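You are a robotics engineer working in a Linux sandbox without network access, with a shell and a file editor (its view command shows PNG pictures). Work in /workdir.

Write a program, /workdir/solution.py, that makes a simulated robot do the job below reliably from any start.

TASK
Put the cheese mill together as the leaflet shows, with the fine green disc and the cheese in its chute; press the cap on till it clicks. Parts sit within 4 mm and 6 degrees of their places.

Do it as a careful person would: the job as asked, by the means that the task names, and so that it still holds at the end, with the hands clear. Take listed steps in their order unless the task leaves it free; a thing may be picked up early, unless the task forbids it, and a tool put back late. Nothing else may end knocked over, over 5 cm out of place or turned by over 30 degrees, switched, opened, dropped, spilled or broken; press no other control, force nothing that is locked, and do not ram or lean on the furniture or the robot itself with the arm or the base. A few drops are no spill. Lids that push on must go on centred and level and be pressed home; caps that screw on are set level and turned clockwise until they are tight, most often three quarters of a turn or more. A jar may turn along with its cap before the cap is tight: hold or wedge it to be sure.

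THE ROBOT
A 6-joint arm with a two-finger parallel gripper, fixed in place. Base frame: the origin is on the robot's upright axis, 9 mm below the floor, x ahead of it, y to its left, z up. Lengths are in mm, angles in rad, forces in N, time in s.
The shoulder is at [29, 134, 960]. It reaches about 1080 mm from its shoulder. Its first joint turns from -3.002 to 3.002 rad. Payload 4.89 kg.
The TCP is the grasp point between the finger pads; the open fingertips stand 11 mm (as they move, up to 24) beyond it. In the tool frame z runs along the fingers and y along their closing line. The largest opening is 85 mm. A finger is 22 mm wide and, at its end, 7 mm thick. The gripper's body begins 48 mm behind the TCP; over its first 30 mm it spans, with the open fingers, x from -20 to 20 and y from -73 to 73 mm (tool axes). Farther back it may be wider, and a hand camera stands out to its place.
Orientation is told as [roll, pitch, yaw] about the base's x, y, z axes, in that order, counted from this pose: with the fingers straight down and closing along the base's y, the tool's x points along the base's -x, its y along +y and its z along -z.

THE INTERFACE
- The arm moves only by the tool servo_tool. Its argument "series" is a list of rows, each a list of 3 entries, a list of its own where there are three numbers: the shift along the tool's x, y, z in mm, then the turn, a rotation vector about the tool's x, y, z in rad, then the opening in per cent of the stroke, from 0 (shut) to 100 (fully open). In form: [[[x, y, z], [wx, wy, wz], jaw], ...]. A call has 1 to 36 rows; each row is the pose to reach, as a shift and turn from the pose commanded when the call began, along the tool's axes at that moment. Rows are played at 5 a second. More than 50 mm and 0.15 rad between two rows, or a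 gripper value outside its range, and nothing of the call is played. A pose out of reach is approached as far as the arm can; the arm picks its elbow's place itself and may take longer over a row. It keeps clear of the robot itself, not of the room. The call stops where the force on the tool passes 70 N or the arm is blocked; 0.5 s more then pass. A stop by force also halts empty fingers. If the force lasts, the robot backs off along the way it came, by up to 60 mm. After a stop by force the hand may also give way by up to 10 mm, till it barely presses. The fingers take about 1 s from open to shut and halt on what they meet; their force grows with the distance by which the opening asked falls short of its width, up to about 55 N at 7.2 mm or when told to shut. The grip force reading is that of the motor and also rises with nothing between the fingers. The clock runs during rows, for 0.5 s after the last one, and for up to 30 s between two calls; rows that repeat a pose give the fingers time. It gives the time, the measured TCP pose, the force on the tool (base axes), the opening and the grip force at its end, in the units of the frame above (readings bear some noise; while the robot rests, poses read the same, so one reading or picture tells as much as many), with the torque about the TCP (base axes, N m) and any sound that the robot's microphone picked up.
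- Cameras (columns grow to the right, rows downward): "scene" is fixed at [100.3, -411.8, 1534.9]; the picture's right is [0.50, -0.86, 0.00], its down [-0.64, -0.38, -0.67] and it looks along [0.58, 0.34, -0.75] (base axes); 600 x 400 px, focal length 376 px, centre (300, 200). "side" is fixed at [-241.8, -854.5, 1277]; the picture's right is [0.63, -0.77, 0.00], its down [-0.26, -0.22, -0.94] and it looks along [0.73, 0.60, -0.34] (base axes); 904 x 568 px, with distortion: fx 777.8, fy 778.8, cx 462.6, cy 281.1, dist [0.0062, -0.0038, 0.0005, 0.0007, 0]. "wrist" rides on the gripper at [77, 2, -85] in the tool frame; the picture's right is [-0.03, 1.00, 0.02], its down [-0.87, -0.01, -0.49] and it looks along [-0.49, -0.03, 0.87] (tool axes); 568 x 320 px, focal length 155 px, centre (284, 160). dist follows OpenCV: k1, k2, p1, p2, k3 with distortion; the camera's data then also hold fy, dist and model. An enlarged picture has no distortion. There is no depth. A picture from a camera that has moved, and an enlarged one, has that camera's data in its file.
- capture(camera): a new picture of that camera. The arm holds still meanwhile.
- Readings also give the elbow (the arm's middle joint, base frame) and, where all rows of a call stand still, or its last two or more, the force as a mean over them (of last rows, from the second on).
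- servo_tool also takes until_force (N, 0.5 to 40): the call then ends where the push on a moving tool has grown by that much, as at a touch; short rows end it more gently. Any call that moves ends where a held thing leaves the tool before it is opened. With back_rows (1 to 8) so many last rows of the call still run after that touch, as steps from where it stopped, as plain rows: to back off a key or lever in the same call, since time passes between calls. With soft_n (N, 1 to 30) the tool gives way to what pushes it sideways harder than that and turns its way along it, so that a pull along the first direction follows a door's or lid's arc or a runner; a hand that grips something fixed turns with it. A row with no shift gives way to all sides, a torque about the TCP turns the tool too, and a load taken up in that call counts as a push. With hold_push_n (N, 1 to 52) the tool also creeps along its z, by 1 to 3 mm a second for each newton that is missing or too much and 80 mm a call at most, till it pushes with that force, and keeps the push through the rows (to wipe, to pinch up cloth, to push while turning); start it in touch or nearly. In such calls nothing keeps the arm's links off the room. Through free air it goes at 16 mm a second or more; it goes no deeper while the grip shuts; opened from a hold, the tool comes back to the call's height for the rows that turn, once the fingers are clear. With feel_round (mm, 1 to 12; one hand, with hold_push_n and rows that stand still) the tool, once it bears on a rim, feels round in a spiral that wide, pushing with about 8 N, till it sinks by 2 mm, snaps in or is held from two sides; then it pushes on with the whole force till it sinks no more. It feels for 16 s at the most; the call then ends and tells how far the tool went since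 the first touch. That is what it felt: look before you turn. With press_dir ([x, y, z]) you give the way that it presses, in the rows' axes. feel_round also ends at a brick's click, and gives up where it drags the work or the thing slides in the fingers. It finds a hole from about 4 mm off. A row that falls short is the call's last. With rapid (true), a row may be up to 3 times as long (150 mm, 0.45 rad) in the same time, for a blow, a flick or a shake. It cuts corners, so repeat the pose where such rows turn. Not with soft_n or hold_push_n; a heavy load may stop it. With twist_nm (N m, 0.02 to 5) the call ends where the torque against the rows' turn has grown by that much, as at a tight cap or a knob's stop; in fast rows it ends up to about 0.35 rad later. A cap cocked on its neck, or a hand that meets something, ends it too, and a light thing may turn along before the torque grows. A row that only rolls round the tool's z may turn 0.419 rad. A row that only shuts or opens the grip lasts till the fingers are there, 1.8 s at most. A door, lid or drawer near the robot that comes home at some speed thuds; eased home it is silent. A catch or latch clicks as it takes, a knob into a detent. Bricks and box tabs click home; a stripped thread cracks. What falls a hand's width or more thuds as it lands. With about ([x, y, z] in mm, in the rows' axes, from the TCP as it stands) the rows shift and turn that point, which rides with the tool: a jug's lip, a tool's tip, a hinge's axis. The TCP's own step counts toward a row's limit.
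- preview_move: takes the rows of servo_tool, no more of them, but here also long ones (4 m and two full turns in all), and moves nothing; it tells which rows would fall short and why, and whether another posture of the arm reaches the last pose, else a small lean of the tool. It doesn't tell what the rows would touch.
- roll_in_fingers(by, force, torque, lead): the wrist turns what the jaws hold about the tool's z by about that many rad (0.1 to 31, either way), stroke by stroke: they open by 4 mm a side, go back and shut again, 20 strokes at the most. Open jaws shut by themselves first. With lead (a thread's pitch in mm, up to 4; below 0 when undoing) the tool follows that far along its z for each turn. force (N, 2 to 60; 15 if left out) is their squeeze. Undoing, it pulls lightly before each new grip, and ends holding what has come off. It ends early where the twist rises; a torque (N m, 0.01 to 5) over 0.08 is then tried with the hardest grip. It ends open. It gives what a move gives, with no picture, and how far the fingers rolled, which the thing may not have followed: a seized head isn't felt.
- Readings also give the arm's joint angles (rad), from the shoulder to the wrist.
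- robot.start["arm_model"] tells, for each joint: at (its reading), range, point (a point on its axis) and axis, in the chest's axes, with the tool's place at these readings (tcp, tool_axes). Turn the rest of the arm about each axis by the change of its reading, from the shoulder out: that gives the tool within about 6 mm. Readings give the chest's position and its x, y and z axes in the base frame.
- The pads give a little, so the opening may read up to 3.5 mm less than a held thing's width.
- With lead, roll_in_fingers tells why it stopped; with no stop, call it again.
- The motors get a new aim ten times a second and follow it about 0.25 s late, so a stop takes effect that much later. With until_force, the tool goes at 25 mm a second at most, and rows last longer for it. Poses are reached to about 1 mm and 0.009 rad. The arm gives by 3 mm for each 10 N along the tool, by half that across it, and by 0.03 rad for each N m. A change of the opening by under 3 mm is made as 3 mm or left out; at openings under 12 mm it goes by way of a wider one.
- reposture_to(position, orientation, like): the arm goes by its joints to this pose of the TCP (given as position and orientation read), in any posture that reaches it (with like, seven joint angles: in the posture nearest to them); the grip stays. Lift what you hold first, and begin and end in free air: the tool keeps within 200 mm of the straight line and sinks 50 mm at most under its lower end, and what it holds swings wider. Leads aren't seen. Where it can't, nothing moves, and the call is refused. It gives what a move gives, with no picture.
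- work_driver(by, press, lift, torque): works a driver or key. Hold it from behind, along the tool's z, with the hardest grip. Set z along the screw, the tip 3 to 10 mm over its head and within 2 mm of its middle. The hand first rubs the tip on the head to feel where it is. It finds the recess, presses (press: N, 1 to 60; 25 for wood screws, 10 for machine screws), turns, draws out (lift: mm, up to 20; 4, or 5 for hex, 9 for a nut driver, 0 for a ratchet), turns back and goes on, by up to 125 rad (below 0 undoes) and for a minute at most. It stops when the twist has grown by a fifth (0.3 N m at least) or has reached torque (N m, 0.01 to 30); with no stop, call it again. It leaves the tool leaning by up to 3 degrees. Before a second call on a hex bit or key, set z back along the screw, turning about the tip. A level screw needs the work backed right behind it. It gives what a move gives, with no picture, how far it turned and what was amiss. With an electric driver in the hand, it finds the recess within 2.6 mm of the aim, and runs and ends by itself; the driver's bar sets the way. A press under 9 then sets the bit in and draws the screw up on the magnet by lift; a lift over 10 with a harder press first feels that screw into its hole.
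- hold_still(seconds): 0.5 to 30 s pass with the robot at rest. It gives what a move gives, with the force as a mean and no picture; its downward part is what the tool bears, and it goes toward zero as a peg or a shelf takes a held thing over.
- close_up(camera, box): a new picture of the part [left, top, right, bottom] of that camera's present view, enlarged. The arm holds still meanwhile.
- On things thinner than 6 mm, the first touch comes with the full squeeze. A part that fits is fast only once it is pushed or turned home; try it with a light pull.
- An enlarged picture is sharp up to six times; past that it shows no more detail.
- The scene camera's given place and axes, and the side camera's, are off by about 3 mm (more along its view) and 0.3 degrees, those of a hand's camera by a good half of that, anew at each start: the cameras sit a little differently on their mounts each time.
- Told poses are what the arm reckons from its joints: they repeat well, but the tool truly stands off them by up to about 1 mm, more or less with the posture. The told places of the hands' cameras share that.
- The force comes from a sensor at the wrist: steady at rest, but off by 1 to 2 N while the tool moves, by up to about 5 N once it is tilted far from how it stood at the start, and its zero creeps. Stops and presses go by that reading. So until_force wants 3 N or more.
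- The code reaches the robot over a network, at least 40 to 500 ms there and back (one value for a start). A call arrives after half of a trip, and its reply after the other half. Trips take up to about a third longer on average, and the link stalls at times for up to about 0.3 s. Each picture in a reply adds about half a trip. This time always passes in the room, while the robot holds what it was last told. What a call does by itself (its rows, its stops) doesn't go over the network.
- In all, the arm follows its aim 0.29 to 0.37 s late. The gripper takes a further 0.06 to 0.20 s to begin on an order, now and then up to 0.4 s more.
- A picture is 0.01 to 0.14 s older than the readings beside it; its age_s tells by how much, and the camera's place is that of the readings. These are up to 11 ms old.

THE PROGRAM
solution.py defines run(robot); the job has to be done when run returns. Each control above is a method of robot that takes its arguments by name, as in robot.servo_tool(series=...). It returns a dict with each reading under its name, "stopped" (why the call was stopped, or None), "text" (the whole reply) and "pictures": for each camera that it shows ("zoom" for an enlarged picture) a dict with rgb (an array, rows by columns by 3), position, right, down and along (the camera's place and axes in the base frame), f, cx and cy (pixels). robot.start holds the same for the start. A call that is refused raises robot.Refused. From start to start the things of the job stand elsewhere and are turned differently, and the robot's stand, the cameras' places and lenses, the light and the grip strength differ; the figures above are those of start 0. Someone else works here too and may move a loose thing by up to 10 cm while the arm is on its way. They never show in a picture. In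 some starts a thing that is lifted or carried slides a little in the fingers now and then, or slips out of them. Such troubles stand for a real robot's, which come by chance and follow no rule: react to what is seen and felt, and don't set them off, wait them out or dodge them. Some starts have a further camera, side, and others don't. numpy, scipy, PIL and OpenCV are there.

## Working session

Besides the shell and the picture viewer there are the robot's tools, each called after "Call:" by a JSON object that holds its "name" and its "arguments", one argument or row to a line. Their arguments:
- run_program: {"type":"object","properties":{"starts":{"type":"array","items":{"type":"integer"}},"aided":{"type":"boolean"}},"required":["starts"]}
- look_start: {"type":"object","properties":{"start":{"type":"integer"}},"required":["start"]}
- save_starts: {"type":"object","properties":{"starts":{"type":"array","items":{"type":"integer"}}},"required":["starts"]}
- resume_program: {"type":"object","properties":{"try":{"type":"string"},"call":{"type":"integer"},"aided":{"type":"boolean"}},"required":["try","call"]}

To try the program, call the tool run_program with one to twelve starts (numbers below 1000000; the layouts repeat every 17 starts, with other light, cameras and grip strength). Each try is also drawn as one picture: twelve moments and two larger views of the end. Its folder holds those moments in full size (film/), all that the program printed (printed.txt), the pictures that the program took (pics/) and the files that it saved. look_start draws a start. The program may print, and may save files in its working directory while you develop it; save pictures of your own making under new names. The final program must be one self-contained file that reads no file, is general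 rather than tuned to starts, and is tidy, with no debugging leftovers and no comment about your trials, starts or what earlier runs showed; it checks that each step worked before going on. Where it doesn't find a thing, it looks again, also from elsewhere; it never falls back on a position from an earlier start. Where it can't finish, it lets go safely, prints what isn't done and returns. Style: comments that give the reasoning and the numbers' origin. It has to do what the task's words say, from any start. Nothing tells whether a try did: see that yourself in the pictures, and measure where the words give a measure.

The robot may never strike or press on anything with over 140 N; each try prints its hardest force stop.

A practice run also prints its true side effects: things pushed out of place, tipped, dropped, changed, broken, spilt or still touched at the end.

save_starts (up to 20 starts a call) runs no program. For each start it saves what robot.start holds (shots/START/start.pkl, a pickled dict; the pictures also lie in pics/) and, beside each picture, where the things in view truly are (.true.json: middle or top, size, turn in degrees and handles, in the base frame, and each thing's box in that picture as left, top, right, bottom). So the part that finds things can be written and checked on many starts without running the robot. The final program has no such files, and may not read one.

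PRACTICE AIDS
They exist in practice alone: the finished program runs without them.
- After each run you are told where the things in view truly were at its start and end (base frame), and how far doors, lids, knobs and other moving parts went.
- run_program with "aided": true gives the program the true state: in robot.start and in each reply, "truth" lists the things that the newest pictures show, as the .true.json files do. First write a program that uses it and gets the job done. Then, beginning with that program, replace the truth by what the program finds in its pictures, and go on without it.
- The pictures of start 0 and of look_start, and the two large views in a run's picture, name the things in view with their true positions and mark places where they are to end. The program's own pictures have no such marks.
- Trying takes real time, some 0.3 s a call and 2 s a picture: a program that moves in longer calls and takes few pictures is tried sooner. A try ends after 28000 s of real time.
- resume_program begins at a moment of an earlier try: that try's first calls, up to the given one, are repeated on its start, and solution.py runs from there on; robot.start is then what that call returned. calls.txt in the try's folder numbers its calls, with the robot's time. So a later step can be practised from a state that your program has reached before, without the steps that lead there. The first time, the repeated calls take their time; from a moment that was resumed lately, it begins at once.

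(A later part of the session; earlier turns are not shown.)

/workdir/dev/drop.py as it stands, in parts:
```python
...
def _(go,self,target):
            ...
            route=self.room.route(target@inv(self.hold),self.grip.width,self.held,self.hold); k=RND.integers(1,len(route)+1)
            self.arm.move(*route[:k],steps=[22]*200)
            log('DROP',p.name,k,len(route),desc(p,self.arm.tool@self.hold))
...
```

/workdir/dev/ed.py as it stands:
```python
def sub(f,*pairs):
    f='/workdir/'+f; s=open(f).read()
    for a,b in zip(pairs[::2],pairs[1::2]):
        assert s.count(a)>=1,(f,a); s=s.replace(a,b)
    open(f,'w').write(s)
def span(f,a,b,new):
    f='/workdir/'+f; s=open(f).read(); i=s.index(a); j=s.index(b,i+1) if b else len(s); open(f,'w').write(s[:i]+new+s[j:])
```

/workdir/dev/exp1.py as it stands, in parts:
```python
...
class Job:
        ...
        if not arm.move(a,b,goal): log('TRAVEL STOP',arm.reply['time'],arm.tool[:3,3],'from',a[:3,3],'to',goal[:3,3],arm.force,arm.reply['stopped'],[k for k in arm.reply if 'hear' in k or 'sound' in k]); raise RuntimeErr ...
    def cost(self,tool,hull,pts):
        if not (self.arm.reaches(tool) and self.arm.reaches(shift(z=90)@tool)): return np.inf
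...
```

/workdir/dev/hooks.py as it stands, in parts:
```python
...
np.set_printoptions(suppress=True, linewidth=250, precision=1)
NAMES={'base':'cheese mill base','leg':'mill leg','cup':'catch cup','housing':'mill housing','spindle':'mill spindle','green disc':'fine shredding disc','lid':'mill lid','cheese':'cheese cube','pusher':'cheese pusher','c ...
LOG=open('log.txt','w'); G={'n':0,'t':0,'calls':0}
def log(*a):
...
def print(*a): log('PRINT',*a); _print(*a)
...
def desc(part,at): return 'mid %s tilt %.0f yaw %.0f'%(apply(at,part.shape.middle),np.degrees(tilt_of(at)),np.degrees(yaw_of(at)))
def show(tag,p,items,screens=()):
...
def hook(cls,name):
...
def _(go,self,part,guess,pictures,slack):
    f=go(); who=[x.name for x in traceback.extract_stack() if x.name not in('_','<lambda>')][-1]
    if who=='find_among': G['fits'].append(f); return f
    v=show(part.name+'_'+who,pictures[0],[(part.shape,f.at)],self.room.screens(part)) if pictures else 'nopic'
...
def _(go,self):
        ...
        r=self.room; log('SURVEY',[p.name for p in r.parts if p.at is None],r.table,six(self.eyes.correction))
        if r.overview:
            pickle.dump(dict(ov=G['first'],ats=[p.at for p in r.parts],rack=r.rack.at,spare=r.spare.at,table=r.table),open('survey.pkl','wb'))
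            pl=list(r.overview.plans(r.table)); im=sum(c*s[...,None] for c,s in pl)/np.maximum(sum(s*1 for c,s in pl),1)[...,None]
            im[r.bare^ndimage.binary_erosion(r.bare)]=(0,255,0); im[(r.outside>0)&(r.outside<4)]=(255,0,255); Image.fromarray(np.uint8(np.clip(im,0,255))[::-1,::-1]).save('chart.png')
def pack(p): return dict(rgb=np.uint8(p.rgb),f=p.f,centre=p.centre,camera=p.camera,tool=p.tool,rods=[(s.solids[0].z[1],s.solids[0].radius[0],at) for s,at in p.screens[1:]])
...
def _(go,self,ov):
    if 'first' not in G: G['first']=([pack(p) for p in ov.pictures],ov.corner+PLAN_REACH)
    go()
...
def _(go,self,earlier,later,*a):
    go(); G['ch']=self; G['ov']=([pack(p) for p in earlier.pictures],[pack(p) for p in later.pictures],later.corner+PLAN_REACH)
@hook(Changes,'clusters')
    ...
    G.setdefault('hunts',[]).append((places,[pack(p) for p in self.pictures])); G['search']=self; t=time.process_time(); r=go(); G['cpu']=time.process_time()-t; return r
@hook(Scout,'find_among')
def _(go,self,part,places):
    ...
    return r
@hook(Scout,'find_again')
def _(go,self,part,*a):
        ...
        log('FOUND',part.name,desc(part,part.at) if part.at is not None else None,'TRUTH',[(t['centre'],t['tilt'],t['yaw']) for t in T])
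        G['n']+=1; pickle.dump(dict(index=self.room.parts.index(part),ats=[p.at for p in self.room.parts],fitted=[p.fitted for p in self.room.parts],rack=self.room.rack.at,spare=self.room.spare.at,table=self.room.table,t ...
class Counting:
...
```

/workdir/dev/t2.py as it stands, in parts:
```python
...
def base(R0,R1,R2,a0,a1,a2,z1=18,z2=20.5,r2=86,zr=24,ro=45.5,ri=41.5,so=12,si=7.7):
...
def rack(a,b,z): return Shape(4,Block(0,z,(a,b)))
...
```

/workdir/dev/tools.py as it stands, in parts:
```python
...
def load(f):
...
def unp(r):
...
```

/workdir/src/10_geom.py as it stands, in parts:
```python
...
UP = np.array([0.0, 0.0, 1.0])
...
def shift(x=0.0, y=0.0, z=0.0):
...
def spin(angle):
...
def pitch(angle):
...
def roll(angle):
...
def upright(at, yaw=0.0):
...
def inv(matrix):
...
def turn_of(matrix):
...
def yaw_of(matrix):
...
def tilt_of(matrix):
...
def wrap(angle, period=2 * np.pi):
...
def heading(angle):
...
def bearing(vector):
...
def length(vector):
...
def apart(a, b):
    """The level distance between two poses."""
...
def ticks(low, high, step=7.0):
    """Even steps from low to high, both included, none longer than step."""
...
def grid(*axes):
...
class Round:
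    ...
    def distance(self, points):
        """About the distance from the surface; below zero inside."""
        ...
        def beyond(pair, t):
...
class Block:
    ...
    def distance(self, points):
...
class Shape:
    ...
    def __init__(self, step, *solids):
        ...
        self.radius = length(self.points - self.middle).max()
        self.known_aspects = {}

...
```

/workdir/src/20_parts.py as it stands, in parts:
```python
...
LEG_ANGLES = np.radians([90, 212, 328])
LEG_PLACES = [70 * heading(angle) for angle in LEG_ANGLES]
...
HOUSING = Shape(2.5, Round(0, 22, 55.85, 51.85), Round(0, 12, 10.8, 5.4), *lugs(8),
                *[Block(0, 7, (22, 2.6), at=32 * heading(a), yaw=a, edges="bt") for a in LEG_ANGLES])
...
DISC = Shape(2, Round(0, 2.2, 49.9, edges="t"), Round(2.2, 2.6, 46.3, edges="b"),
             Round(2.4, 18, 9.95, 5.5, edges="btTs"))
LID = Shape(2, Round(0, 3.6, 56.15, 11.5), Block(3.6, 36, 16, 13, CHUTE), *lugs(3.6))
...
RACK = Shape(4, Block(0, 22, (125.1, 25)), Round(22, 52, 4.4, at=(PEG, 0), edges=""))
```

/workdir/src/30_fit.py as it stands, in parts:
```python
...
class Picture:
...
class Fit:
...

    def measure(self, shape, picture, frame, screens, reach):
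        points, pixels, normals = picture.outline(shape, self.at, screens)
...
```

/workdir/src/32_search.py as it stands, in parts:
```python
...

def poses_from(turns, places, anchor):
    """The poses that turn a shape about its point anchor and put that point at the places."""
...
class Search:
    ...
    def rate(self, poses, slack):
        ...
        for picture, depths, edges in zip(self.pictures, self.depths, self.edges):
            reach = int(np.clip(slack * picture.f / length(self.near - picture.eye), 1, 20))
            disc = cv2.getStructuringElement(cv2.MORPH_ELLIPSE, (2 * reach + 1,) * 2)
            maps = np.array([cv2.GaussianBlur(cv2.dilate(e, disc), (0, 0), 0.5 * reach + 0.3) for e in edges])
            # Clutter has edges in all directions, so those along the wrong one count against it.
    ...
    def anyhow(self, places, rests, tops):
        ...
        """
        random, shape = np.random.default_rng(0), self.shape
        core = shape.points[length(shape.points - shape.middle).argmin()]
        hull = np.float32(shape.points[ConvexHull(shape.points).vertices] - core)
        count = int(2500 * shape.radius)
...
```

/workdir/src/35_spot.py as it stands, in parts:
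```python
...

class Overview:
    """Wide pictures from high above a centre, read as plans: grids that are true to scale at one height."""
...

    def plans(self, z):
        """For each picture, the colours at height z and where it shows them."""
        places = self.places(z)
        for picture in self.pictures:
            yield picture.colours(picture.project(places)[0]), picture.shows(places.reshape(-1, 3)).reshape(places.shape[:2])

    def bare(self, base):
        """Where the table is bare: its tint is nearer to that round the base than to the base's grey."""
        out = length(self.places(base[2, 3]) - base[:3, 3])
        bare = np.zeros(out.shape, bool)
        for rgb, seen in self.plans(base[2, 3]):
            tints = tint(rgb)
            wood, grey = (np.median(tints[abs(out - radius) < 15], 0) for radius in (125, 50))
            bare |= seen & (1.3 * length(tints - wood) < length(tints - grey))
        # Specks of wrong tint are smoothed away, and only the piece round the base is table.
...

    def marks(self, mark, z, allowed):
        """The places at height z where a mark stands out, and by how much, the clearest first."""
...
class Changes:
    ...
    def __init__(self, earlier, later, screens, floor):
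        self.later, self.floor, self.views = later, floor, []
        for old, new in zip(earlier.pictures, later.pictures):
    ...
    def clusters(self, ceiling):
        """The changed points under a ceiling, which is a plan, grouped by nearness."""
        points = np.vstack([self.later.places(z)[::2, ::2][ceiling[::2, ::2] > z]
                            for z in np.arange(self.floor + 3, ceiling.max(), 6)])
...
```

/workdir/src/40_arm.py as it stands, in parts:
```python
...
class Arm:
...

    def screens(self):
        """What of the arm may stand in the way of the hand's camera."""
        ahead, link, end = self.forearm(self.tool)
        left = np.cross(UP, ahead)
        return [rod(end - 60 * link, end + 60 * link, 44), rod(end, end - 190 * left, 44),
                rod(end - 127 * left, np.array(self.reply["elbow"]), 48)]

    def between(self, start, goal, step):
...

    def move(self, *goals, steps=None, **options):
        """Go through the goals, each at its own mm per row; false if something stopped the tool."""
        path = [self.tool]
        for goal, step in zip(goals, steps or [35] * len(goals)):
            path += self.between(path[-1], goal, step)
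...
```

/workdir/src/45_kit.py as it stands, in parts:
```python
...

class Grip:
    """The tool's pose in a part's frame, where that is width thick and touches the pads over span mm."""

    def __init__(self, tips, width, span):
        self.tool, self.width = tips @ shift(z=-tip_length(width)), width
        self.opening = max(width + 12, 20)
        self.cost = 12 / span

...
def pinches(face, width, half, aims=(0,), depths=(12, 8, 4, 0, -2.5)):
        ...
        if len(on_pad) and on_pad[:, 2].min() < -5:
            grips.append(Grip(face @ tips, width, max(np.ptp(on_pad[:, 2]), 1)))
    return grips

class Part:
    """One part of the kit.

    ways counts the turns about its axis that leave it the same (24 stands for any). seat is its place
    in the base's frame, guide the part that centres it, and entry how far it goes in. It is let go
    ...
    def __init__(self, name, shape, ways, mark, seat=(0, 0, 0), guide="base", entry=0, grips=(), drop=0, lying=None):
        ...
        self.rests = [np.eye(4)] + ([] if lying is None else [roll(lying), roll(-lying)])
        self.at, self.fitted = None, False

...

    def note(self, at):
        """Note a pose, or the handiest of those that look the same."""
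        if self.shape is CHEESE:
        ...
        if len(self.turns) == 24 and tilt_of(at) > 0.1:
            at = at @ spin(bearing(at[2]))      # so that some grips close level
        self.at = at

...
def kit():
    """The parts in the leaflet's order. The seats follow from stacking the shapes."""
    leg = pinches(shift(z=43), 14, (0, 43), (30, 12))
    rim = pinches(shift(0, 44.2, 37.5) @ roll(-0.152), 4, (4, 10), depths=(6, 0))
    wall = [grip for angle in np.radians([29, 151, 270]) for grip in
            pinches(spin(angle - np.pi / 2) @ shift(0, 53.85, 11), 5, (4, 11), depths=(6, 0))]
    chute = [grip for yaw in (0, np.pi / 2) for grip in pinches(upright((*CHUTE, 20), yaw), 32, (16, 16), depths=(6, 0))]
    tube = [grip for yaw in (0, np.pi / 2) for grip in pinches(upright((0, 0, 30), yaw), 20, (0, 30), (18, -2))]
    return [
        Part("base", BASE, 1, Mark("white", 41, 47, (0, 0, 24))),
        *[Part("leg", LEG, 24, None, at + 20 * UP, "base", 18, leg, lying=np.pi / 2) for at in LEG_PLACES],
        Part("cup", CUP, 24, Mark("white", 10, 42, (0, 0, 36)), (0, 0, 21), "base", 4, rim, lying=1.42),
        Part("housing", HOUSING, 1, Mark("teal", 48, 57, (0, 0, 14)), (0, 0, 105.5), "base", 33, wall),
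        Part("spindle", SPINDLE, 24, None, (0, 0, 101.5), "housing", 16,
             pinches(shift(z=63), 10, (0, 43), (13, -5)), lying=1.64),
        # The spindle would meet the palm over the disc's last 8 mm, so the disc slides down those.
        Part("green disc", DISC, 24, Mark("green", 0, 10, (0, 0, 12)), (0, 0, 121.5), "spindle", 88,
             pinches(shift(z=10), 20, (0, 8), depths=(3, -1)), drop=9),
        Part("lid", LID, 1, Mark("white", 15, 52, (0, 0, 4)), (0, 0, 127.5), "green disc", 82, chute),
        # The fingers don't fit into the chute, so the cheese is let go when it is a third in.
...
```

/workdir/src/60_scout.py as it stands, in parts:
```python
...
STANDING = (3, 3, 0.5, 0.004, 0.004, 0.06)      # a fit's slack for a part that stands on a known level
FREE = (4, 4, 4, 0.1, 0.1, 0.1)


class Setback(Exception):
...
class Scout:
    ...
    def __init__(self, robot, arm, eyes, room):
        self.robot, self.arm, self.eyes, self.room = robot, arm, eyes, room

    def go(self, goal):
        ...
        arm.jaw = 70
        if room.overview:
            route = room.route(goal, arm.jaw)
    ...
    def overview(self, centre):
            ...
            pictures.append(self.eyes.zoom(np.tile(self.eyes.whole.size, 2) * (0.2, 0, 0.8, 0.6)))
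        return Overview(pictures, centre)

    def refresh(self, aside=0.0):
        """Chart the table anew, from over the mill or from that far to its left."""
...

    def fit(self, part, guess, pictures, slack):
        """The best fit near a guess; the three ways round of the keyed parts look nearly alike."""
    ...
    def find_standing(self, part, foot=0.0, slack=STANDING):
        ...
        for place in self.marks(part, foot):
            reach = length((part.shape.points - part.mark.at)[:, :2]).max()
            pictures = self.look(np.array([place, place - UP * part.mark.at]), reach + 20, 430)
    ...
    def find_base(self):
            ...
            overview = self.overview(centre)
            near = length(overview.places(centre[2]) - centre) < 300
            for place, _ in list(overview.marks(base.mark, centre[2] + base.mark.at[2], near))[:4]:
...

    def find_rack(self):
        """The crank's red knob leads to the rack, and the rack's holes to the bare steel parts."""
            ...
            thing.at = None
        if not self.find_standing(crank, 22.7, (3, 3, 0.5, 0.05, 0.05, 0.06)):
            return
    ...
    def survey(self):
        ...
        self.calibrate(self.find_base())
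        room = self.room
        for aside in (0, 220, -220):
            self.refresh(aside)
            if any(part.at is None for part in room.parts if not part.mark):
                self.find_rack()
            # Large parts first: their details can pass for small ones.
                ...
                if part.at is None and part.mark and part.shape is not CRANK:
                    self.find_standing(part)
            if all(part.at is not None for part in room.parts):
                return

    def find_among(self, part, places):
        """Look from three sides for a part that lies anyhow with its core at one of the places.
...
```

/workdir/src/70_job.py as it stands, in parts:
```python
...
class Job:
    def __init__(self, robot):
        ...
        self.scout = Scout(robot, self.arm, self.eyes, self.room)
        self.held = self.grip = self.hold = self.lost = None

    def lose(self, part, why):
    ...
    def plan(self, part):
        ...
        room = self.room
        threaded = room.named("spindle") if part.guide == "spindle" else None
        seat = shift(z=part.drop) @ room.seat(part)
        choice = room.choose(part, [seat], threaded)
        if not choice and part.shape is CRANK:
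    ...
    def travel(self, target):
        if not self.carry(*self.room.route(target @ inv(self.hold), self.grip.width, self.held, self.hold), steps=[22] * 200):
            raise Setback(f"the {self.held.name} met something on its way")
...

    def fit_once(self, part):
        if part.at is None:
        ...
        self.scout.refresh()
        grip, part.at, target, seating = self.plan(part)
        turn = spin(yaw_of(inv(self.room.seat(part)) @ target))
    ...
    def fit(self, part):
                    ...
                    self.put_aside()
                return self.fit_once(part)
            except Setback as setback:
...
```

View /tmp/m.png

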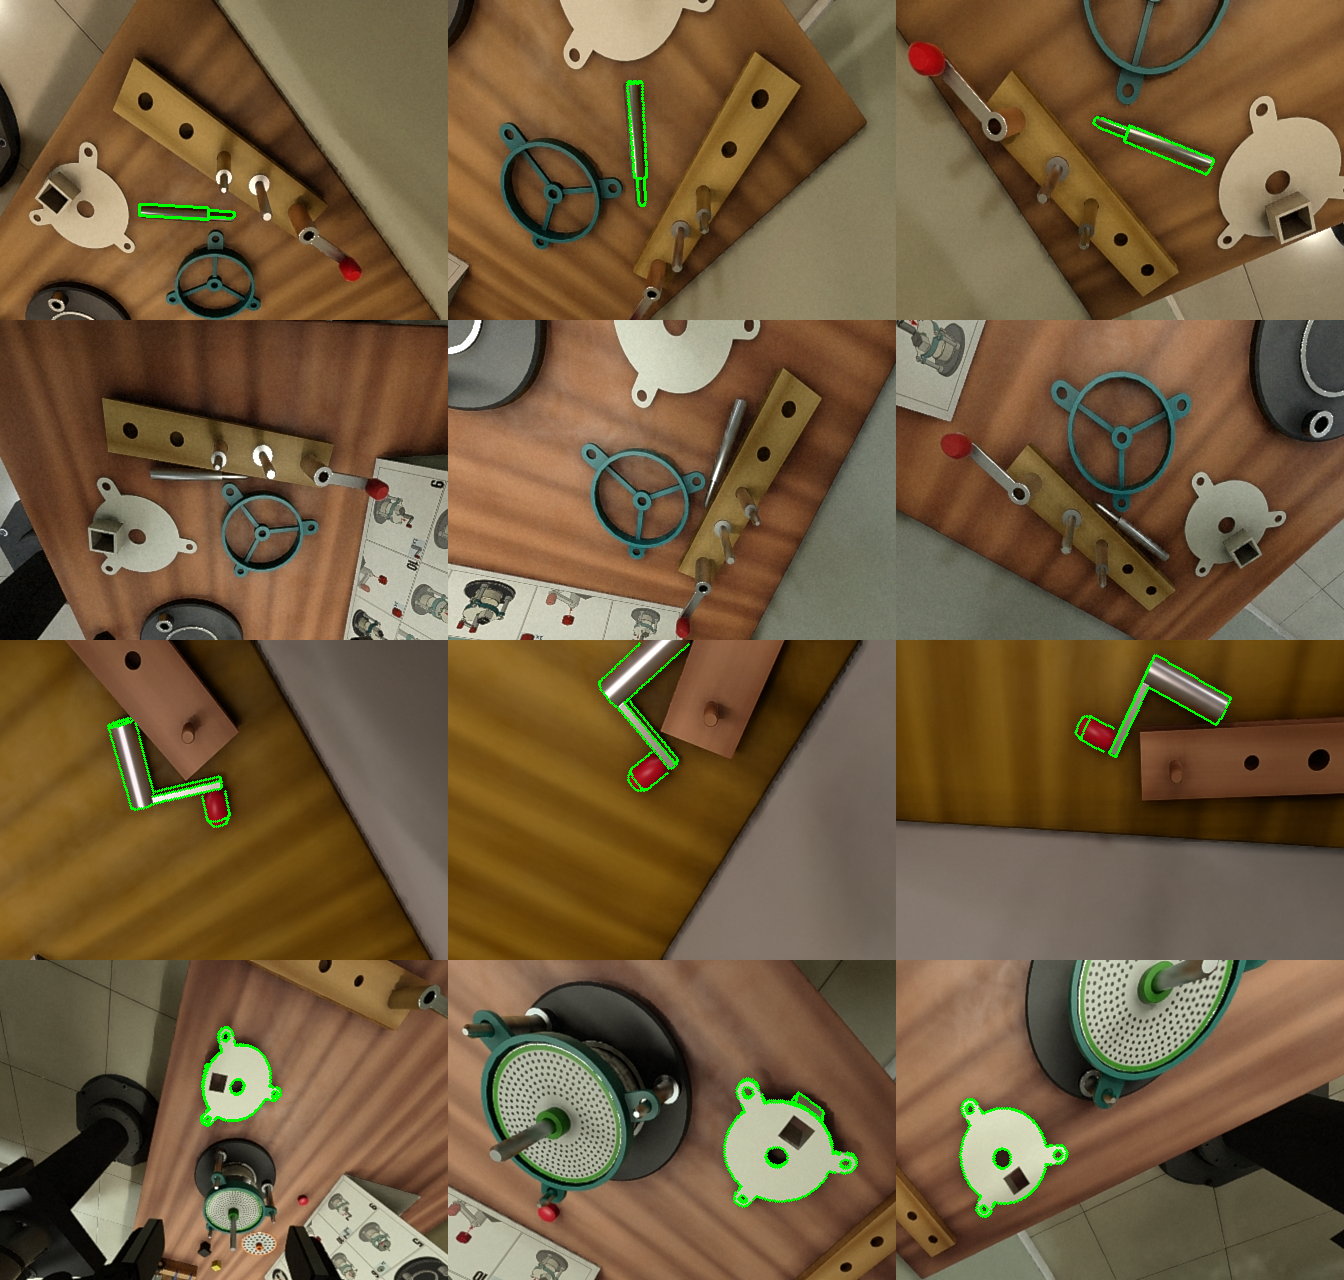

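```bash
cd /workdir && cat > src/55_room.py <<'E'
# ----------------------------------------------------------------------------------------------
# What is known of the table, and where that leaves room for the hand
# ----------------------------------------------------------------------------------------------

OVERHANG = 28       # how far the hand may reach beyond the table: a wall can stand 40 mm from its edge
MAX_LEAN = 1.1      # beyond this, the hand's body comes lower than its fingertips


class Room:
    def __init__(self, arm):
        self.arm, self.parts = arm, kit()
        self.base, self.rack = self.parts[0], Part("rack", RACK, 1, None)
        self.spare = Part("coarse disc", DISC, ANY, Mark("red", 0, 10, (0, 0, 12)))
        self.table = 740.0      # a usual table's height, only to frame the first look at the base
        self.plan, self.bare, self.outside, self.beyond = None, False, None, None

    def named(self, name):
        return next(part for part in self.parts if part.name == name)

    def things(self, *but):
        return [thing for thing in [self.rack, self.spare, *self.parts]
                if thing.at is not None and thing not in but]

    def screens(self, *but):
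        return [(thing.shape, thing.at) for thing in self.things(*but)]

    def points(self, *but):
        return np.vstack([np.zeros((0, 3)), *(thing.points for thing in self.things(*but))])

    def heights(self, margin, *but):
        """A plan of the highest known top within a margin of each cell."""
        points, tops = self.points(*but), np.full(self.bare.shape, self.table)
        np.maximum.at(tops, self.plan.cells(points), points[:, 2])
        return cv2.dilate(tops, round_kernel(margin / CELL))

    def chart(self, overview):
        """Note how far each place lies outside the open table, and how far beyond the walls' bounds."""
        self.plan, self.bare = overview.plan, self.bare | overview.bare(self.base.at)
        # Gaps as small as the loose parts, under 150 mm, count as open table.
        far = distance_to(self.bare | (self.heights(10) > self.table)) > 75
        self.outside = distance_to(distance_to(far) > 75)
        # Walls are straight, so none cuts the hull round the table and the robot's own place.
        stand = [(400 * heading(angle)[:2] - self.plan.corner) / CELL for angle in range(7)]
        hull = cv2.convexHull(np.int32([*np.argwhere(self.outside == 0), *stand])[:, ::-1].copy())
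        self.beyond = distance_to(cv2.fillConvexPoly(np.zeros(far.shape), hull, 1) > 0)

    def seat(self, part):
        """Where a part belongs, centred on its guide as that truly sits."""
        guide, seat = self.named(part.guide), self.base.at @ part.seat
        height = min(part.seat[2, 3] + part.entry - guide.seat[2, 3], guide.shape.points[:, 2].max())
        mouth = apply(guide.at, (*(part.seat - guide.seat)[:2, 3], height))
        return upright((*mouth[:2], seat[2, 3]), yaw_of(guide.at if guide.name == "lid" else seat))

    def seated(self, part, at):
        """Whether a pose is within the task's 4 mm and 6 degrees of the part's seat."""
        if not self.named(part.guide).fitted:
            return False
        miss, middle = inv(self.seat(part)) @ part.handiest(at), part.shape.middle
        turned = length(turn_of(miss)) if len(part.turns) == 1 else tilt_of(miss)
        return length(apply(miss, middle) - middle) < 4 and turned < np.radians(6)

    def rests(self, part, at):
        """Whether a part at a pose touches something without being in it."""
        points = apply(at, part.shape.points)
        gap = min(points[:, 2].min() - self.table,
                  part.shape.distance(apply(inv(at), self.points(part))).min(),
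                  *(shape.distance(apply(inv(other), points)).min() for shape, other in self.screens(part)))
        return abs(gap) < 3 or self.seated(part, at)

    def overhang(self, tool, opening):
        """How far the hand or the wrist reaches to where a wall may be."""
        joints = np.array(self.arm.wrist(tool))[:, None] + [55 * heading(angle) for angle in range(7)]
        points = np.vstack([apply(tool, hand_hull(opening).points), *joints])
        return self.beyond[self.plan.cells(points)].max()

    def unknown_tops(self):
        """Outside the open table, something may rise as steeply and as high as the leaflet."""
        return self.table + np.minimum(1.5 * self.outside, 270)

    def cost(self, tool, opening, points):
        """How awkward a pose of the tool is among points; infinite where it won't go."""
        arm, hull, lean = self.arm, hand_hull(opening), tilt_of(tool @ DOWN)
        around = (tool, shift(z=80) @ tool, tool @ shift(z=-60))
        if lean > MAX_LEAN or not all(arm.reaches(at, self.table + 20) for at in around):
            return np.inf
        own, local = apply(tool, hull.points), apply(inv(tool), points)
        local = local[length(local[:, :2]) < 112]
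        gaps = np.array([solid.distance(apply(into, local)).min(initial=12)
                         for solid, into in zip(hull.solids, hull.into)])
        if gaps[0] < 0.3 or gaps[1:].min() < 3 or own[:, 2].min() < self.table + 0.8:
            return np.inf
        twist = wrap(facing(tool) - arm.azimuth(tool[:3, 3]))
        cost = np.sum((12 - gaps) ** 2) / 40 + 10 * lean ** 2 + 0.3 * twist ** 2
        if not self.plan:
            return cost
        overhang = max(self.overhang(at, opening) for at in around[::2])
        risk = (self.unknown_tops[self.plan.cells(own)] - own[:, 2]).max(initial=0)
        return cost + (overhang / 12) ** 2 + (risk / 12) ** 2 if overhang <= OVERHANG else np.inf

    def obstacles(self, part, at):
        """The points that the hand must clear round a part; a spindle that runs through it is none."""
        spindle = self.named("spindle")
        return self.points(part, spindle if spindle.fitted and apart(at, spindle.at) < 4 else None)

    def choose(self, part, targets):
        """The easiest way to take a part to one of the targets: (grip, its pose, its target), or None."""
        ends = [(np.array([at @ turn for at in poses for turn in part.turns]), self.obstacles(part, poses[0]))
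                for poses in ([part.at], targets)]

        def leaning(poses, grip):
            leans = np.arccos(np.clip(-poses[:, 2] @ grip.tool[:, 2], -1, 1))
            return np.where(leans > MAX_LEAN, np.inf, 10 * leans ** 2)

        # The cost of leaning is quick to tell and bounds the whole from below.
        bounds = [grip.cost + sum(leaning(poses, grip).min() for poses, _ in ends) for grip in part.grips]
        least, choice = 60, None
        for index in np.argsort(bounds):
            grip = part.grips[index]
            if bounds[index] >= least:
                break
            if not grip.clears(part.shape):
                continue
            total, chosen = grip.cost, []
            for poses, points in ends:
                costs = [self.cost(at @ grip.tool, grip.opening, points) if total + bound < least else np.inf
                         for at, bound in zip(poses, leaning(poses, grip))]
                total += min(costs)
                chosen.append(poses[np.argmin(costs)])
            if total < least:
                least, choice = total, (grip, *chosen)
        return choice

    def set_downs(self, part, rest, near):
        """Poses in which a part rests on the bare table: on a roomy spot at an easy reach, near a point."""
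        room = distance_to(~self.bare | (self.heights(5, part) > self.table))
        tall = self.heights(130, part) > self.table + 60
        places = self.plan.places(self.table)
        out = length(places[..., :2] - self.arm.pivot[:2])
        merit = (np.minimum(room, part.shape.radius + 50) - 25 * tall - 0.06 * length(places - near)
                 - np.maximum(abs(out - 600) - 150, 0))
        spot = places[np.unravel_index(merit.argmax(), merit.shape)]
        foot = shift(*-apply(rest, part.shape.middle)[:2], -apply(rest, part.shape.points)[:, 2].min())
        return [upright(spot, yaw) @ foot @ rest for yaw in np.arange(8) * np.pi / 4]

    def route(self, goal, opening, held=None, hold=None):
        """Poses from the tool's to a goal that keep off the walls and pass 15 mm over all that is known.

        Any loose part may have been moved into the way, so none of the route is lower than they are.
        A held part goes no higher than it has to, to keep its fall short if it slips.
        """
        own, tool = hand_hull(opening).points, self.arm.tool
        if held:
            own = np.vstack([own, apply(hold, held.shape.points)])
        loose = [part.shape.points[:, 2].max() for part in self.parts if not part.fitted and part is not held]
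        lowest = self.table + max([18] + [top for top in loose if top < 50])
        tops = np.maximum(self.heights(22, held), np.maximum(self.unknown_tops, lowest))
        start = shift(z=goal[2, 3] - tool[2, 3]) @ tool
        for detour in (0, 0.3, 0.6, 1):
            # Near a wall, the hand first draws in towards the mill and turns there.
            ends = [shift(*detour * (self.base.at - at)[:2, 3]) @ at for at in (start, goal) if detour]
            corners = [start, *ends, goal]
            path = [start] + [at for a, b in zip(corners, corners[1:])
                              for at in self.arm.between(a, b, 18 if held else 35)]
            overhangs = [self.overhang(at, opening) for at in path]
            if max(overhangs) <= max(OVERHANG, overhangs[0], overhangs[-1]):
                break
        lifts = [15 + (tops[self.plan.cells(points)] - points[:, 2]).max()
                 for points in (apply(at, own) for at in path)]
        if held:
            lifts = ndimage.grey_closing(ndimage.maximum_filter(lifts, 3), 5)
        else:
            lifts = np.maximum(max(lifts), np.linspace(tool[2, 3] - goal[2, 3], 0, len(path)))
        return [shift(z=lift) @ at for lift, at in zip(lifts, path)] + [goal]


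E
cat > /tmp/e.py <<'E'
exec(open('/workdir/dev/ed.py').read())
span('src/55_room.py','    def unknown_tops','    def cost','')
sub('src/55_room.py','''        # Walls are straight''','''        # Outside it, something may rise as steeply and as high as the leaflet.
        self.unknown_tops = self.table + np.minimum(1.5 * self.outside, 270)
        # Walls are straight''','self.plan, self.bare, self.outside, self.beyond = None, False, None, None','self.plan = self.outside = self.unknown_tops = self.beyond = None\n        self.bare = False',
 'np.int32([*np.argwhere(self.outside == 0), *stand])','np.int32(np.vstack([np.argwhere(self.outside == 0), stand]))')
sub('src/40_arm.py','''    def screens(self):
        """What of the arm may stand in the way of the hand's camera."""
        ahead, link, end = self.forearm(self.tool)
        left = np.cross(UP, ahead)
        return [rod(end - 60 * link, end + 60 * link, 44), rod(end, end - 190 * left, 44),
                rod(end - 127 * left, np.array(self.reply["elbow"]), 48)]
''','''    def wrist(self, tool):
        """The ends of the two drums that make the wrist; the forearm comes in two thirds along the second."""
        ahead, link, end = self.forearm(tool)
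        return end - 60 * link, end + 60 * link, end, end + 190 * np.cross(ahead, UP)

    def screens(self):
        """What of the arm may stand in the way of the hand's camera."""
        a, b, c, d = self.wrist(self.tool)
        return [rod(a, b, 44), rod(c, d, 44), rod((c + 2 * d) / 3, np.array(self.reply["elbow"]), 48)]
''','def move(self, *goals, steps=None, **options):','def move(self, *goals, steps=35, **options):','zip(goals, steps or [35] * len(goals))','zip(goals, np.broadcast_to(steps, len(goals)))')
sub('src/32_search.py','''            reach = int(np.clip(slack * picture.f / length(self.near - picture.eye), 1, 20))
            disc = cv2.getStructuringElement(cv2.MORPH_ELLIPSE, (2 * reach + 1,) * 2)
''','''            reach = int(np.clip(slack * picture.f / length(self.near - picture.eye), 1, 20))
            disc = round_kernel(reach)
''','def poses_from(','''def round_kernel(radius):
    return cv2.getStructuringElement(cv2.MORPH_ELLIPSE, (2 * int(radius) + 1,) * 2)


def poses_from(''','''        core = shape.points[length(shape.points - shape.middle).argmin()]
''','','random, shape = np.random.default_rng(0), self.shape','random, shape, core = np.random.default_rng(0), self.shape, self.shape.core')
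sub('src/10_geom.py','''        self.known_aspects = {}''','''        self.core = self.points[length(self.points - self.middle).argmin()]
        self.known_aspects = {}''')
span('src/35_spot.py','class Overview:','    def plans(','''def distance_to(cells):
    return ndimage.distance_transform_edt(~cells, CELL)


class Plan:
    """A level grid about a centre."""

    def __init__(self, centre):
        self.corner = centre[:2] - PLAN_REACH
        self.axes = [ticks(c - PLAN_REACH, c + PLAN_REACH, CELL + 1e-6) for c in centre[:2]]

    def places(self, z):
        return grid(*self.axes, [z])[:, :, 0]

    def cells(self, points):
        index = np.clip(np.rint((points[..., :2] - self.corner) / CELL), 0, len(self.axes[0]) - 1)
        return index[..., 0].astype(int), index[..., 1].astype(int)


class Overview:
    """Wide pictures from high above, read on a plan: so they are true to scale at one height."""

    def __init__(self, pictures, plan):
        self.pictures, self.plan = pictures, plan

''')
sub('src/35_spot.py','self.places(z)\n','self.plan.places(z)\n','self.places(base','self.plan.places(base','self.later, self.floor, self.views = later,','self.plan, self.floor, self.views = later.plan,','self.later.','self.plan.',
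 '''            yield picture.colours(picture.project(places)[0]), picture.shows(places.reshape(-1, 3)).reshape(places.shape[:2])''','''            seen = picture.shows(places.reshape(-1, 3)).reshape(places.shape[:2])
            yield picture.colours(picture.project(places)[0]), seen''',
 '''            tints = tint(rgb)
            wood, grey = (np.median(tints[abs(out - radius) < 15], 0) for radius in (125, 50))
            bare |= seen & (1.3 * length(tints - wood) < length(tints - grey))''','''            tints, rings = tint(rgb), [seen & (abs(out - radius) < 10) for radius in (130, 75)]
            if all(ring.sum() > 500 for ring in rings):
                wood, grey = (np.median(tints[ring], 0) for ring in rings)
                bare |= seen & (1.3 * length(tints - wood) < length(tints - grey))''')
sub('src/45_kit.py','''    def note(self, at):
        """Note a pose, or the handiest of those that look the same."""''','''    def handiest(self, at):
        """Of the poses that look the same as one: the cheese's with its top up, else one with level grips."""''',
 '''at = at @ spin(bearing(at[2]))      # so that some grips close level
        self.at = at''','''at = at @ spin(bearing(at[2]))
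        return at''','== 24','== ANY',', 24, None',', ANY, None',', 24, Mark',', ANY, Mark',' (24 stands for any)','',
 'class Grip:','ANY = 24    # so many turns stand for all, on a round part\n\n\nclass Grip:',
 '''def __init__(self, tips, width, span):''','''def __init__(self, tips, width, span, play):''',
 '''max(width + 12, 20)
        self.cost = 12 / span''','''max(width, 8) + play
        self.cost = 12 / span + 12 - play''',
 '''            grips.append(Grip(face @ tips, width, max(np.ptp(on_pad[:, 2]), 1)))''','''            grips += [Grip(face @ tips, width, max(np.ptp(on_pad[:, 2]), 1), play) for play in (12, 5)]''',
 '''class Part:''','''def makeshift(grips):
    """Grips for a part that has fallen awkwardly."""
    for grip in grips:
        grip.cost += 8
    return grips


class Part:''',
 '''        self.at, self.fitted = None, False''','''        if shape in (HOUSING, LID):
            # To be turned over, these are propped up by a lug and left to topple the rest of the way.
            self.rests += [pitch(-slope) @ spin(-angle) for slope in (0.7, 1.1) for angle in LEG_ANGLES]
        self.at, self.fitted = None, False''',
 '''    leg = pinches(shift(z=43), 14, (0, 43), (30, 12))
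''','''    leg = pinches(shift(z=43), 14, (0, 43), (30, 12))
    leg += makeshift(pinches(shift(z=43), 14, (0, 43), (-10, -30, -46), (4,))
                     + pinches(shift(z=100), 8, (0, 14), (0, 14), (4, 0)))
    shaft = pinches(shift(z=63), 10, (0, 43), (13, -5))
    shaft += makeshift(pinches(shift(z=63), 10, (0, 43), (44, 30, -25), (4, 2)))
    ears = makeshift([grip for angle in LEG_ANGLES for grip in
                      pinches(spin(angle) @ shift(66, 0, 2), 21, (6, 2), depths=(8, 4, 1))])
''','''(18, -2))]
''','''(18, -2))]
    tube += makeshift([grip for yaw in (0, np.pi / 2) for grip in
                       pinches(upright((0, 0, 30), yaw), 20, (0, 30), (8, -20), (8, 4))
                       + pinches(upright((55, 0, 73), yaw), 18, (0, 10), (2,), (6, 3))])
''','''16,
             pinches(shift(z=63), 10, (0, 43), (13, -5)), lying''','16, shaft, lying','33, wall)','33, wall + ears)','82, chute)','82, chute + ears)')

sub('src/60_scout.py','if room.overview:','if room.plan:','return Overview(pictures, centre)','return Overview(pictures, self.room.plan or Plan(centre))','overview.places(','overview.plan.places(',
 'self.robot, self.arm, self.eyes, self.room = robot, arm, eyes, room','self.robot, self.arm, self.eyes, self.room = robot, arm, eyes, room\n        self.centre = self.latest = None')
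span('src/60_scout.py','    def refresh(','    def fit(','''    def overviews(self):
        """The latest overview, then new ones from either side of it."""
        yield self.latest
        for aside in (150, -150):
            yield self.overview(self.centre + aside * heading(self.arm.azimuth(self.centre) + np.pi / 2))

''')
span('src/60_scout.py','    def marks(','            reach = length','''    def marks(self, part, overview, foot=0.0):
        """Where an overview shows a part's mark on the open table, ranked by colour and outline."""
        room, mark = self.room, part.mark
        allowed = (room.outside < 30) & (room.heights(5, part) <= room.table)
        search = Search(part.shape, self.centre, overview.pictures, room.screens(part), room.table)
        rated = [(min(colour, 0.4) + search.level(shift(*at - mark.at), at, 16, 4, part.yaws(8))[1], at)
                 for at, colour in overview.marks(mark, room.table + foot + mark.at[2], allowed)]
        return [at for _, at in sorted(rated, key=lambda item: -item[0])[:4]]

    def find_standing(self, part, overview, foot=0.0, slack=STANDING):
        """Look at a part's marks from 430 mm, which keeps the hand over the leaflets; true if it is found."""
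        for place in self.marks(part, overview, foot):
''')
sub('src/60_scout.py','def find_rack(self):','def find_rack(self, overview):','self.find_standing(crank, 22.7','self.find_standing(crank, overview, 22.7',
 '''        room = self.room
        for aside in (0, 220, -220):
            self.refresh(aside)
''','''        room, self.latest = self.room, self.overview(self.centre)
        for overview in self.overviews():
            room.chart(overview)
''','self.find_rack()','self.find_rack(overview)','self.find_standing(part)','self.find_standing(part, overview)')
span('src/60_scout.py','    def find_among(',None,'''    def hunt(self, part, places, guesses, framed, margin):
        """Look from three sides for a part that lies anyhow with its core at one of the places.

        It gives the best fit and the pictures, which hold the framed points with a margin.
        """
        room = self.room
        pictures = sum((self.look(framed, margin, 330, side, 0.2) for side in (-1.9, 0, 1.9)), [])
        if pictures:
            search = Search(part.shape, places.mean(0), pictures, room.screens(part), room.table)
            tops = room.heights(part.shape.radius, part)
            guesses = guesses + search.anyhow(places, [*part.rests, roll(np.pi)],
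                                              lambda spots: tops[room.plan.cells(spots)])
        return max((self.fit(part, guess, pictures, FREE) for guess in guesses), key=Fit.merit), pictures

    def leads(self, part, lost, earlier):
        """Sets of places where a part may be that was last known at the pose lost, the likeliest first."""
        room, last = self.room, apply(lost, part.shape.core)
        around = CUBE * max(0.6 * part.shape.radius, 18)
        ceiling = (room.heights(30, part) + part.shape.radius) * (room.outside < 30)
        clusters = Changes(earlier, self.latest, room.screens(part), room.table).clusters(ceiling)
        clusters.sort(key=lambda places: (length((places - last)[:, :2]).min() + 100) / min(len(places), 200))
        yield from [*clusters[:2], last + around, *clusters[2:5]]
        for overview in self.overviews() if part.mark else ():
            yield from (place + around for place in self.marks(part, overview)[:2])

    def find_again(self, part, lost, earlier):
        """Follow the leads, with a closer look at each likely fit, till one is beyond doubt."""
        fits = []
        for places in self.leads(part, lost, earlier):
            fit, _ = self.hunt(part, places, [lost], places, 10 + part.shape.radius / 2)
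            if fit.score > STILL_THERE:
                fit, pictures = self.hunt(part, apply(fit.at, part.shape.core) + 6 * CUBE, [fit.at],
                                          apply(fit.at, part.shape.points), 12)
                if self.believable(part, fit, pictures) and self.room.rests(part, fit.at):
                    fits.append(fit)
                    if fit.score > 0.75 and fit.count > 150:
                        break
        if fits:
            part.at = part.handiest(max(fits, key=Fit.merit).at)
        return bool(fits)

    def review(self):
        """Take a new overview, and look again for each loose thing whose place has changed in it."""
        earlier, self.latest = self.latest, self.overview(self.centre)
        changes = Changes(earlier, self.latest, self.room.screens(), self.room.table)
        for thing in self.room.things():
            changed, shown = changes.at(thing.points)
            if not thing.fitted and changed @ shown > 0.5 * shown.sum():
                self.find_again(thing, thing.at, earlier)


''')
sub('src/60_scout.py','FREE = (4, 4, 4, 0.1, 0.1, 0.1)\n','FREE = (4, 4, 4, 0.1, 0.1, 0.1)\nCUBE = grid(*[np.linspace(-1, 1, 7)] * 3).reshape(-1, 3)\n',
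 '''            if all(part.at is not None for part in room.parts):
                return
''','''            missing = [part.name for part in room.parts if part.at is None]
            if not missing:
                return
        raise GiveUp(f"these parts were not found: {', '.join(missing)}")
''')
sub('src/30_fit.py','    def measure(self, shape','''    def merit(self):
        """For telling unlike poses apart: a fit on few edges may be chance."""
        return (self.score - 0.4) * np.sqrt(self.count)

    def measure(self, shape''')
sub('src/70_job.py','''        threaded = room.named("spindle") if part.guide == "spindle" else None
''','',', threaded)',')','steps=[22] * 200','steps=22')
span('src/70_job.py','    def fit_once(','        grip, part.at, target','''    def fit_once(self, part, before):
        if part.at is None:
            self.scout.review()
            if not self.scout.find_again(part, self.lost, before):
                raise GiveUp(f"the {part.name} was not found again")
            part.fitted = self.room.seated(part, part.at)
            if part.fitted:
                return
''')
sub('src/70_job.py','        self.lost = None\n        for _ in range(8)','        self.scout.review()\n        before = self.scout.latest\n        for _ in range(8)','return self.fit_once(part)','return self.fit_once(part, before)')
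sub('dev/drop.py','steps=[22]*200','steps=22')
sub('dev/hooks.py','if r.overview:','if r.plan:','r.overview.plans','self.latest.plans','ov.corner','ov.plan.corner','later.corner','later.plan.corner',"who=='find_among'","who in('<genexpr>','hunt')",
 "=(255,0,255);","=(255,0,255); im[(r.beyond>0)&(r.beyond<4)]=(0,255,255);")
span('dev/hooks.py',"@hook(Scout,'find_among')","@hook(Scout,'find_again')",'''@hook(Scout,'hunt')
def _(go,self,part,places,*a):
    G['fits']=[]; r=go(); f,ps=r
    log('  hunt',places.mean(0).round(),len(places),'->','%.2f'%f.score,f.count,desc(part,f.at),'rests',self.room.rests(part,f.at),*(['rate %.2f'%G['search'].rate(f.at[None],.7)[0],'chg %.2f'%G['ch'].at(apply(f.at,part.shape.points))[0].mean(),len(ps),show(part.name+'_hunt',ps[len(ps)//2],[(part.shape,f.at)],self.room.screens(part))] if ps else []))
    return r
''')
sub('dev/hooks.py',"'cap':'spindle cap'","'cap':'spindle cap','rack':'parts block','coarse disc':'coarse shredding disc'","index=self.room.parts.index(part)","index=(self.room.parts+[self.room.rack,self.room.spare]).index(part)","lost=a)","lost=a[0])")
E
python3 /tmp/e.py && dev/build.sh dev/hooks.py dev/drop.py && cat > /tmp/a.py <<'E'
exec(open('/workdir/dev/tools.py').read())
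class R: pass
def offline_job(d,s):
    rb=R(); rb.start=pickle.load(open(f'/workdir/shots/{s%17}/start.pkl','rb')); t=time.time(); j=Job(rb); c=pickle.load(open(d+'/survey.pkl','rb')); r=j.room
    r.table=c['table']; r.rack.at=c['rack']; r.spare.at=c['spare']; r.base.at=c['ats'][0]; r.base.fitted=True
    ov=Overview([unp(p) for p in c['ov'][0]],Plan(c['ov'][1])); r.chart(ov); j.scout.latest=ov
    for p,a in zip(r.parts,c['ats']): p.at=a
    return j
for d in sorted(glob.glob('runs/012_*')):
    s=int(d.split('start')[1]); j=offline_job(d,s); r=j.room; out=[]
    for p in r.parts[1:]:
        t=time.time(); g,a,b,seat=j.plan(p); out.append('%s%s %.0f/%.0f o%.0f t%.0f'%(p.name[:3],'' if seat else ' TABLE',g.cost,r.cost(a@g.tool,g.opening,r.points(p)),r.overhang(a@g.tool,g.opening),time.time()-t)); p.at=r.seat(p); p.fitted=True
    print(s,' | '.join(out))
    if s in(5,11):
        c=pickle.load(open(sorted(glob.glob(d+'/case*.pkl'))[-1],'rb'))
        for p,a,f in zip(r.parts,c['ats'],c['fitted']): p.at=a; p.fitted=f
        p=r.parts[c['index']]; t=time.time()
        try: g,a,b,seat=j.plan(p); print(p.name,seat,g.cost,g.width,g.opening,[np.degrees(tilt_of(x@g.tool@DOWN)) for x in(a,b)],np.degrees(tilt_of(b)),time.time()-t)
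        except GiveUp as e: print(e,time.time()-t)
E
sed -n '2,8p' /tmp/a.py >> dev/tools.py; python3 /tmp/a.py
```

```text
11 leg 0/0 o0 t0 | leg 0/0 o0 t0 | leg 0/0 o0 t0 | cup 1/0 o0 t0 | hou 1/0 o0 t0 | spi 0/0 o0 t0 | gre 1/0 o0 t0 | lid 1/0 o0 t0 | che 2/0 o0 t0 | pus 1/0 o0 t0 | cra 1/0 o0 t0 | cap 2/0 o0 t2
the hand can't get at the lid as it lies 3.836632013320923
14 leg 0/0 o0 t0 | leg 0/0 o0 t0 | leg 0/0 o0 t0 | cup 1/0 o0 t0 | hou 1/0 o0 t0 | spi 0/0 o0 t0 | gre 1/0 o0 t0 | lid 1/0 o0 t0 | che 2/1 o0 t0 | pus 1/0 o0 t0 | cra 1/0 o0 t0 | cap 2/0 o0 t2
2 leg 0/0 o0 t0 | leg 0/0 o0 t0 | leg 0/0 o0 t0 | cup 1/0 o0 t0 | hou 1/0 o0 t0 | spi 0/0 o0 t0 | gre 1/0 o0 t0 | lid 1/0 o0 t0 | che 2/0 o0 t0 | pus 1/1 o0 t0 | cra 1/1 o9 t0 | cap 2/0 o0 t2
5 leg 0/0 o0 t0 | leg 0/0 o0 t0 | leg 0/0 o0 t0 | cup 1/0 o0 t0 | hou 1/0 o0 t0 | spi 0/0 o0 t1 | gre 1/0 o0 t0 | lid 1/0 o0 t0 | che 1/2 o0 t0 | pus 1/0 o0 t0 | cra 1/1 o11 t0 | cap 2/0 o0 t2
crank True 8.54277843167974 20 25 [np.float64(47.29960515509493), np.float64(45.00000000000001)] 0.0 0.18200898170471191
8 leg 0/0 o0 t0 | leg 0/0 o0 t0 | leg 0/0 o0 t0 | cup 1/0 o0 t0 | hou 1/0 o0 t0 | spi 0/0 o0 t0 | gre 1/0 o0 t0 | lid 1/0 o0 t0 | che 2/0 o0 t0 | pus 1/0 o0 t0 | cra 1/0 o0 t0 | cap 2/0 o0 t2
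9 leg 0/0 o0 t0 | leg 0/0 o0 t0 | leg 0/0 o0 t0 | cup 1/0 o0 t0 | hou 1/0 o0 t0 | spi 0/0 o0 t0 | gre 1/0 o0 t0 | lid 1/0 o0 t0 | che 2/0 o0 t0 | pus 1/0 o0 t0 | cra 9/1 o0 t0 | cap 2/0 o0 t2
```

```bash
cd /workdir && cat > /tmp/e.py <<'E'
exec(open('/workdir/dev/ed.py').read())
sub('src/45_kit.py','''for angle in LEG_ANGLES for grip in
                      pinches(spin(angle) @ shift(66, 0, 2), 21, (6, 2), depths=(8, 4, 1))])''','''for angle in LEG_ANGLES for grip in
                      pinches(spin(angle) @ shift(70, 0, 2), 21, (6, 2), (0, 6, -6), (8, 4, 1))])''')
E
python3 /tmp/e.py; cat > /tmp/a.py <<'E'
exec(open('/workdir/dev/tools.py').read())
j=offline_job('runs/012_start9',9); r=j.room
for p in r.parts[1:-2]: p.at=r.seat(p); p.fitted=True
p=r.parts[-2]; g,a,b,s=j.plan(p); print(g.tool,g.width,g.opening)
for g in p.grips:
    if g.cost<2 and tilt_of(g.tool@DOWN)<.01: print(g.tool[:3,3],g.tool[:3,0],g.clears(p.shape),[ (round(r.cost(x@g.tool,g.opening,r.obstacles(p,x)),1),round(r.overhang(x@g.tool,g.opening))) for x in (a,b)])
d='runs/012_start11'; j=offline_job(d,11); r=j.room
c=pickle.load(open(sorted(glob.glob(d+'/case*.pkl'))[-1],'rb'))
for p,a,f in zip(r.parts,c['ats'],c['fitted']): p.at=a; p.fitted=f
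p=r.parts[c['index']]; t=time.time()
try: g,a,b,seat=j.plan(p); print(p.name,seat,g.cost,g.width,g.opening,[np.degrees(tilt_of(x@g.tool@DOWN)) for x in(a,b)],np.degrees(tilt_of(b)),time.time()-t)
except GiveUp as e: print(e,time.time()-t)
E
python3 /tmp/a.py | grep -v False
```

```text
[[-0.    -1.     0.    55.   ]
 [-1.     0.     0.     0.   ]
 [ 0.     0.    -1.    92.852]
 [ 0.     0.     0.     1.   ]] 18 30
[ 0.     0.    59.769] [-1.  0.  0.] True [(np.float64(0.4), 0), (inf, 0)]
[ 0.     0.    63.769] [-1.  0.  0.] True [(np.float64(0.1), 0), (inf, 0)]
[ 0.     0.    67.769] [-1.  0.  0.] True [(np.float64(0.1), 0), (inf, 0)]
[ 0.     0.    71.769] [-1.  0.  0.] True [(np.float64(0.1), 0), (inf, 0)]
[ 0.     0.    74.269] [-1.  0.  0.] True [(np.float64(0.1), 0), (inf, 0)]
[ 0.     0.    59.769] [ 1. -0.  0.] True [(inf, 0), (inf, 0)]
[ 0.     0.    63.769] [ 1. -0.  0.] True [(inf, 0), (np.float64(2.8), 0)]
[ 0.     0.    67.769] [ 1. -0.  0.] True [(inf, 0), (np.float64(1.1), 0)]
[ 0.     0.    71.769] [ 1. -0.  0.] True [(inf, 0), (np.float64(0.2), 0)]
[ 0.     0.    74.269] [ 1. -0.  0.] True [(inf, 0), (np.float64(0.0), 0)]
[ 0.     0.    39.769] [-1.  0.  0.] True [(inf, 0), (inf, 0)]
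[ 0.     0.    43.769] [-1.  0.  0.] True [(inf, 0), (inf, 0)]
[ 0.     0.    47.769] [-1.  0.  0.] True [(inf, 0), (inf, 0)]
[ 0.     0.    51.769] [-1.  0.  0.] True [(np.float64(3.3), 0), (inf, 0)]
[ 0.     0.    54.269] [-1.  0.  0.] True [(np.float64(2.1), 0), (inf, 0)]
[ 0.     0.    39.769] [ 1. -0.  0.] True [(inf, 0), (inf, 0)]
[ 0.     0.    43.769] [ 1. -0.  0.] True [(inf, 0), (inf, 0)]
[ 0.     0.    47.769] [ 1. -0.  0.] True [(inf, 0), (inf, 0)]
[ 0.     0.    51.769] [ 1. -0.  0.] True [(inf, 0), (inf, 0)]
[ 0.     0.    54.269] [ 1. -0.  0.] True [(inf, 0), (inf, 0)]
the hand can't get at the lid as it lies 4.351392030715942
```

```bash
cd /workdir && cat > /tmp/a.py <<'E'
exec(open('/workdir/dev/tools.py').read())
d='runs/012_start11'; j=offline_job(d,11); r=j.room
print(j.robot.start['arm_model']['range'])
c=pickle.load(open(sorted(glob.glob(d+'/case*.pkl'))[-1],'rb'))
for p,a,f in zip(r.parts,c['ats'],c['fitted']): p.at=a; p.fitted=f
p=r.parts[c['index']]; pts=r.points(p); print([apply(p.at,x)[2]-r.table for x in LEG_PLACES])
T=[r.set_downs(p,x,p.middle) for x in p.rests]; n=0
for g in p.grips:
    l=tilt_of(p.at@g.tool@DOWN)
    if g.width==21 and g.opening==33 and .8<l<1.1 and g.clears(p.shape):
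        cs=r.cost(p.at@g.tool,g.opening,pts)
        if cs<99: n+=1; n<25 and print(g.tool[:3,3].round(),round(np.degrees(l)),round(cs),[int(np.degrees(tilt_of(t[0]@g.tool@DOWN))) for t in T])
print(n)
E
python3 /tmp/a.py
```

```text
[[-2.96706, 2.96706], [-1.65806, 1.95477], [0.0, 0.0], [0.03491, 2.86234], [-1.15192, 4.76475], [-2.96706, 2.96706], [-3.05433, 3.05433]]
[np.float64(7.987855990721414), np.float64(41.13875991499083), np.float64(41.370740281580765)]
[-50. -31. -15.] 56 10 [135, 107, 175, 109, 89, 161, 92]
[-48. -30. -18.] 56 10 [135, 107, 175, 109, 89, 161, 92]
[ 50. -31. -15.] 56 11 [135, 107, 109, 175, 89, 92, 161]
[ 48. -30. -18.] 56 11 [135, 107, 109, 175, 89, 92, 161]
[ 50. -31. -15.] 56 10 [135, 107, 109, 175, 89, 92, 161]
[ 48. -30. -18.] 56 10 [135, 107, 109, 175, 89, 92, 161]
6
```

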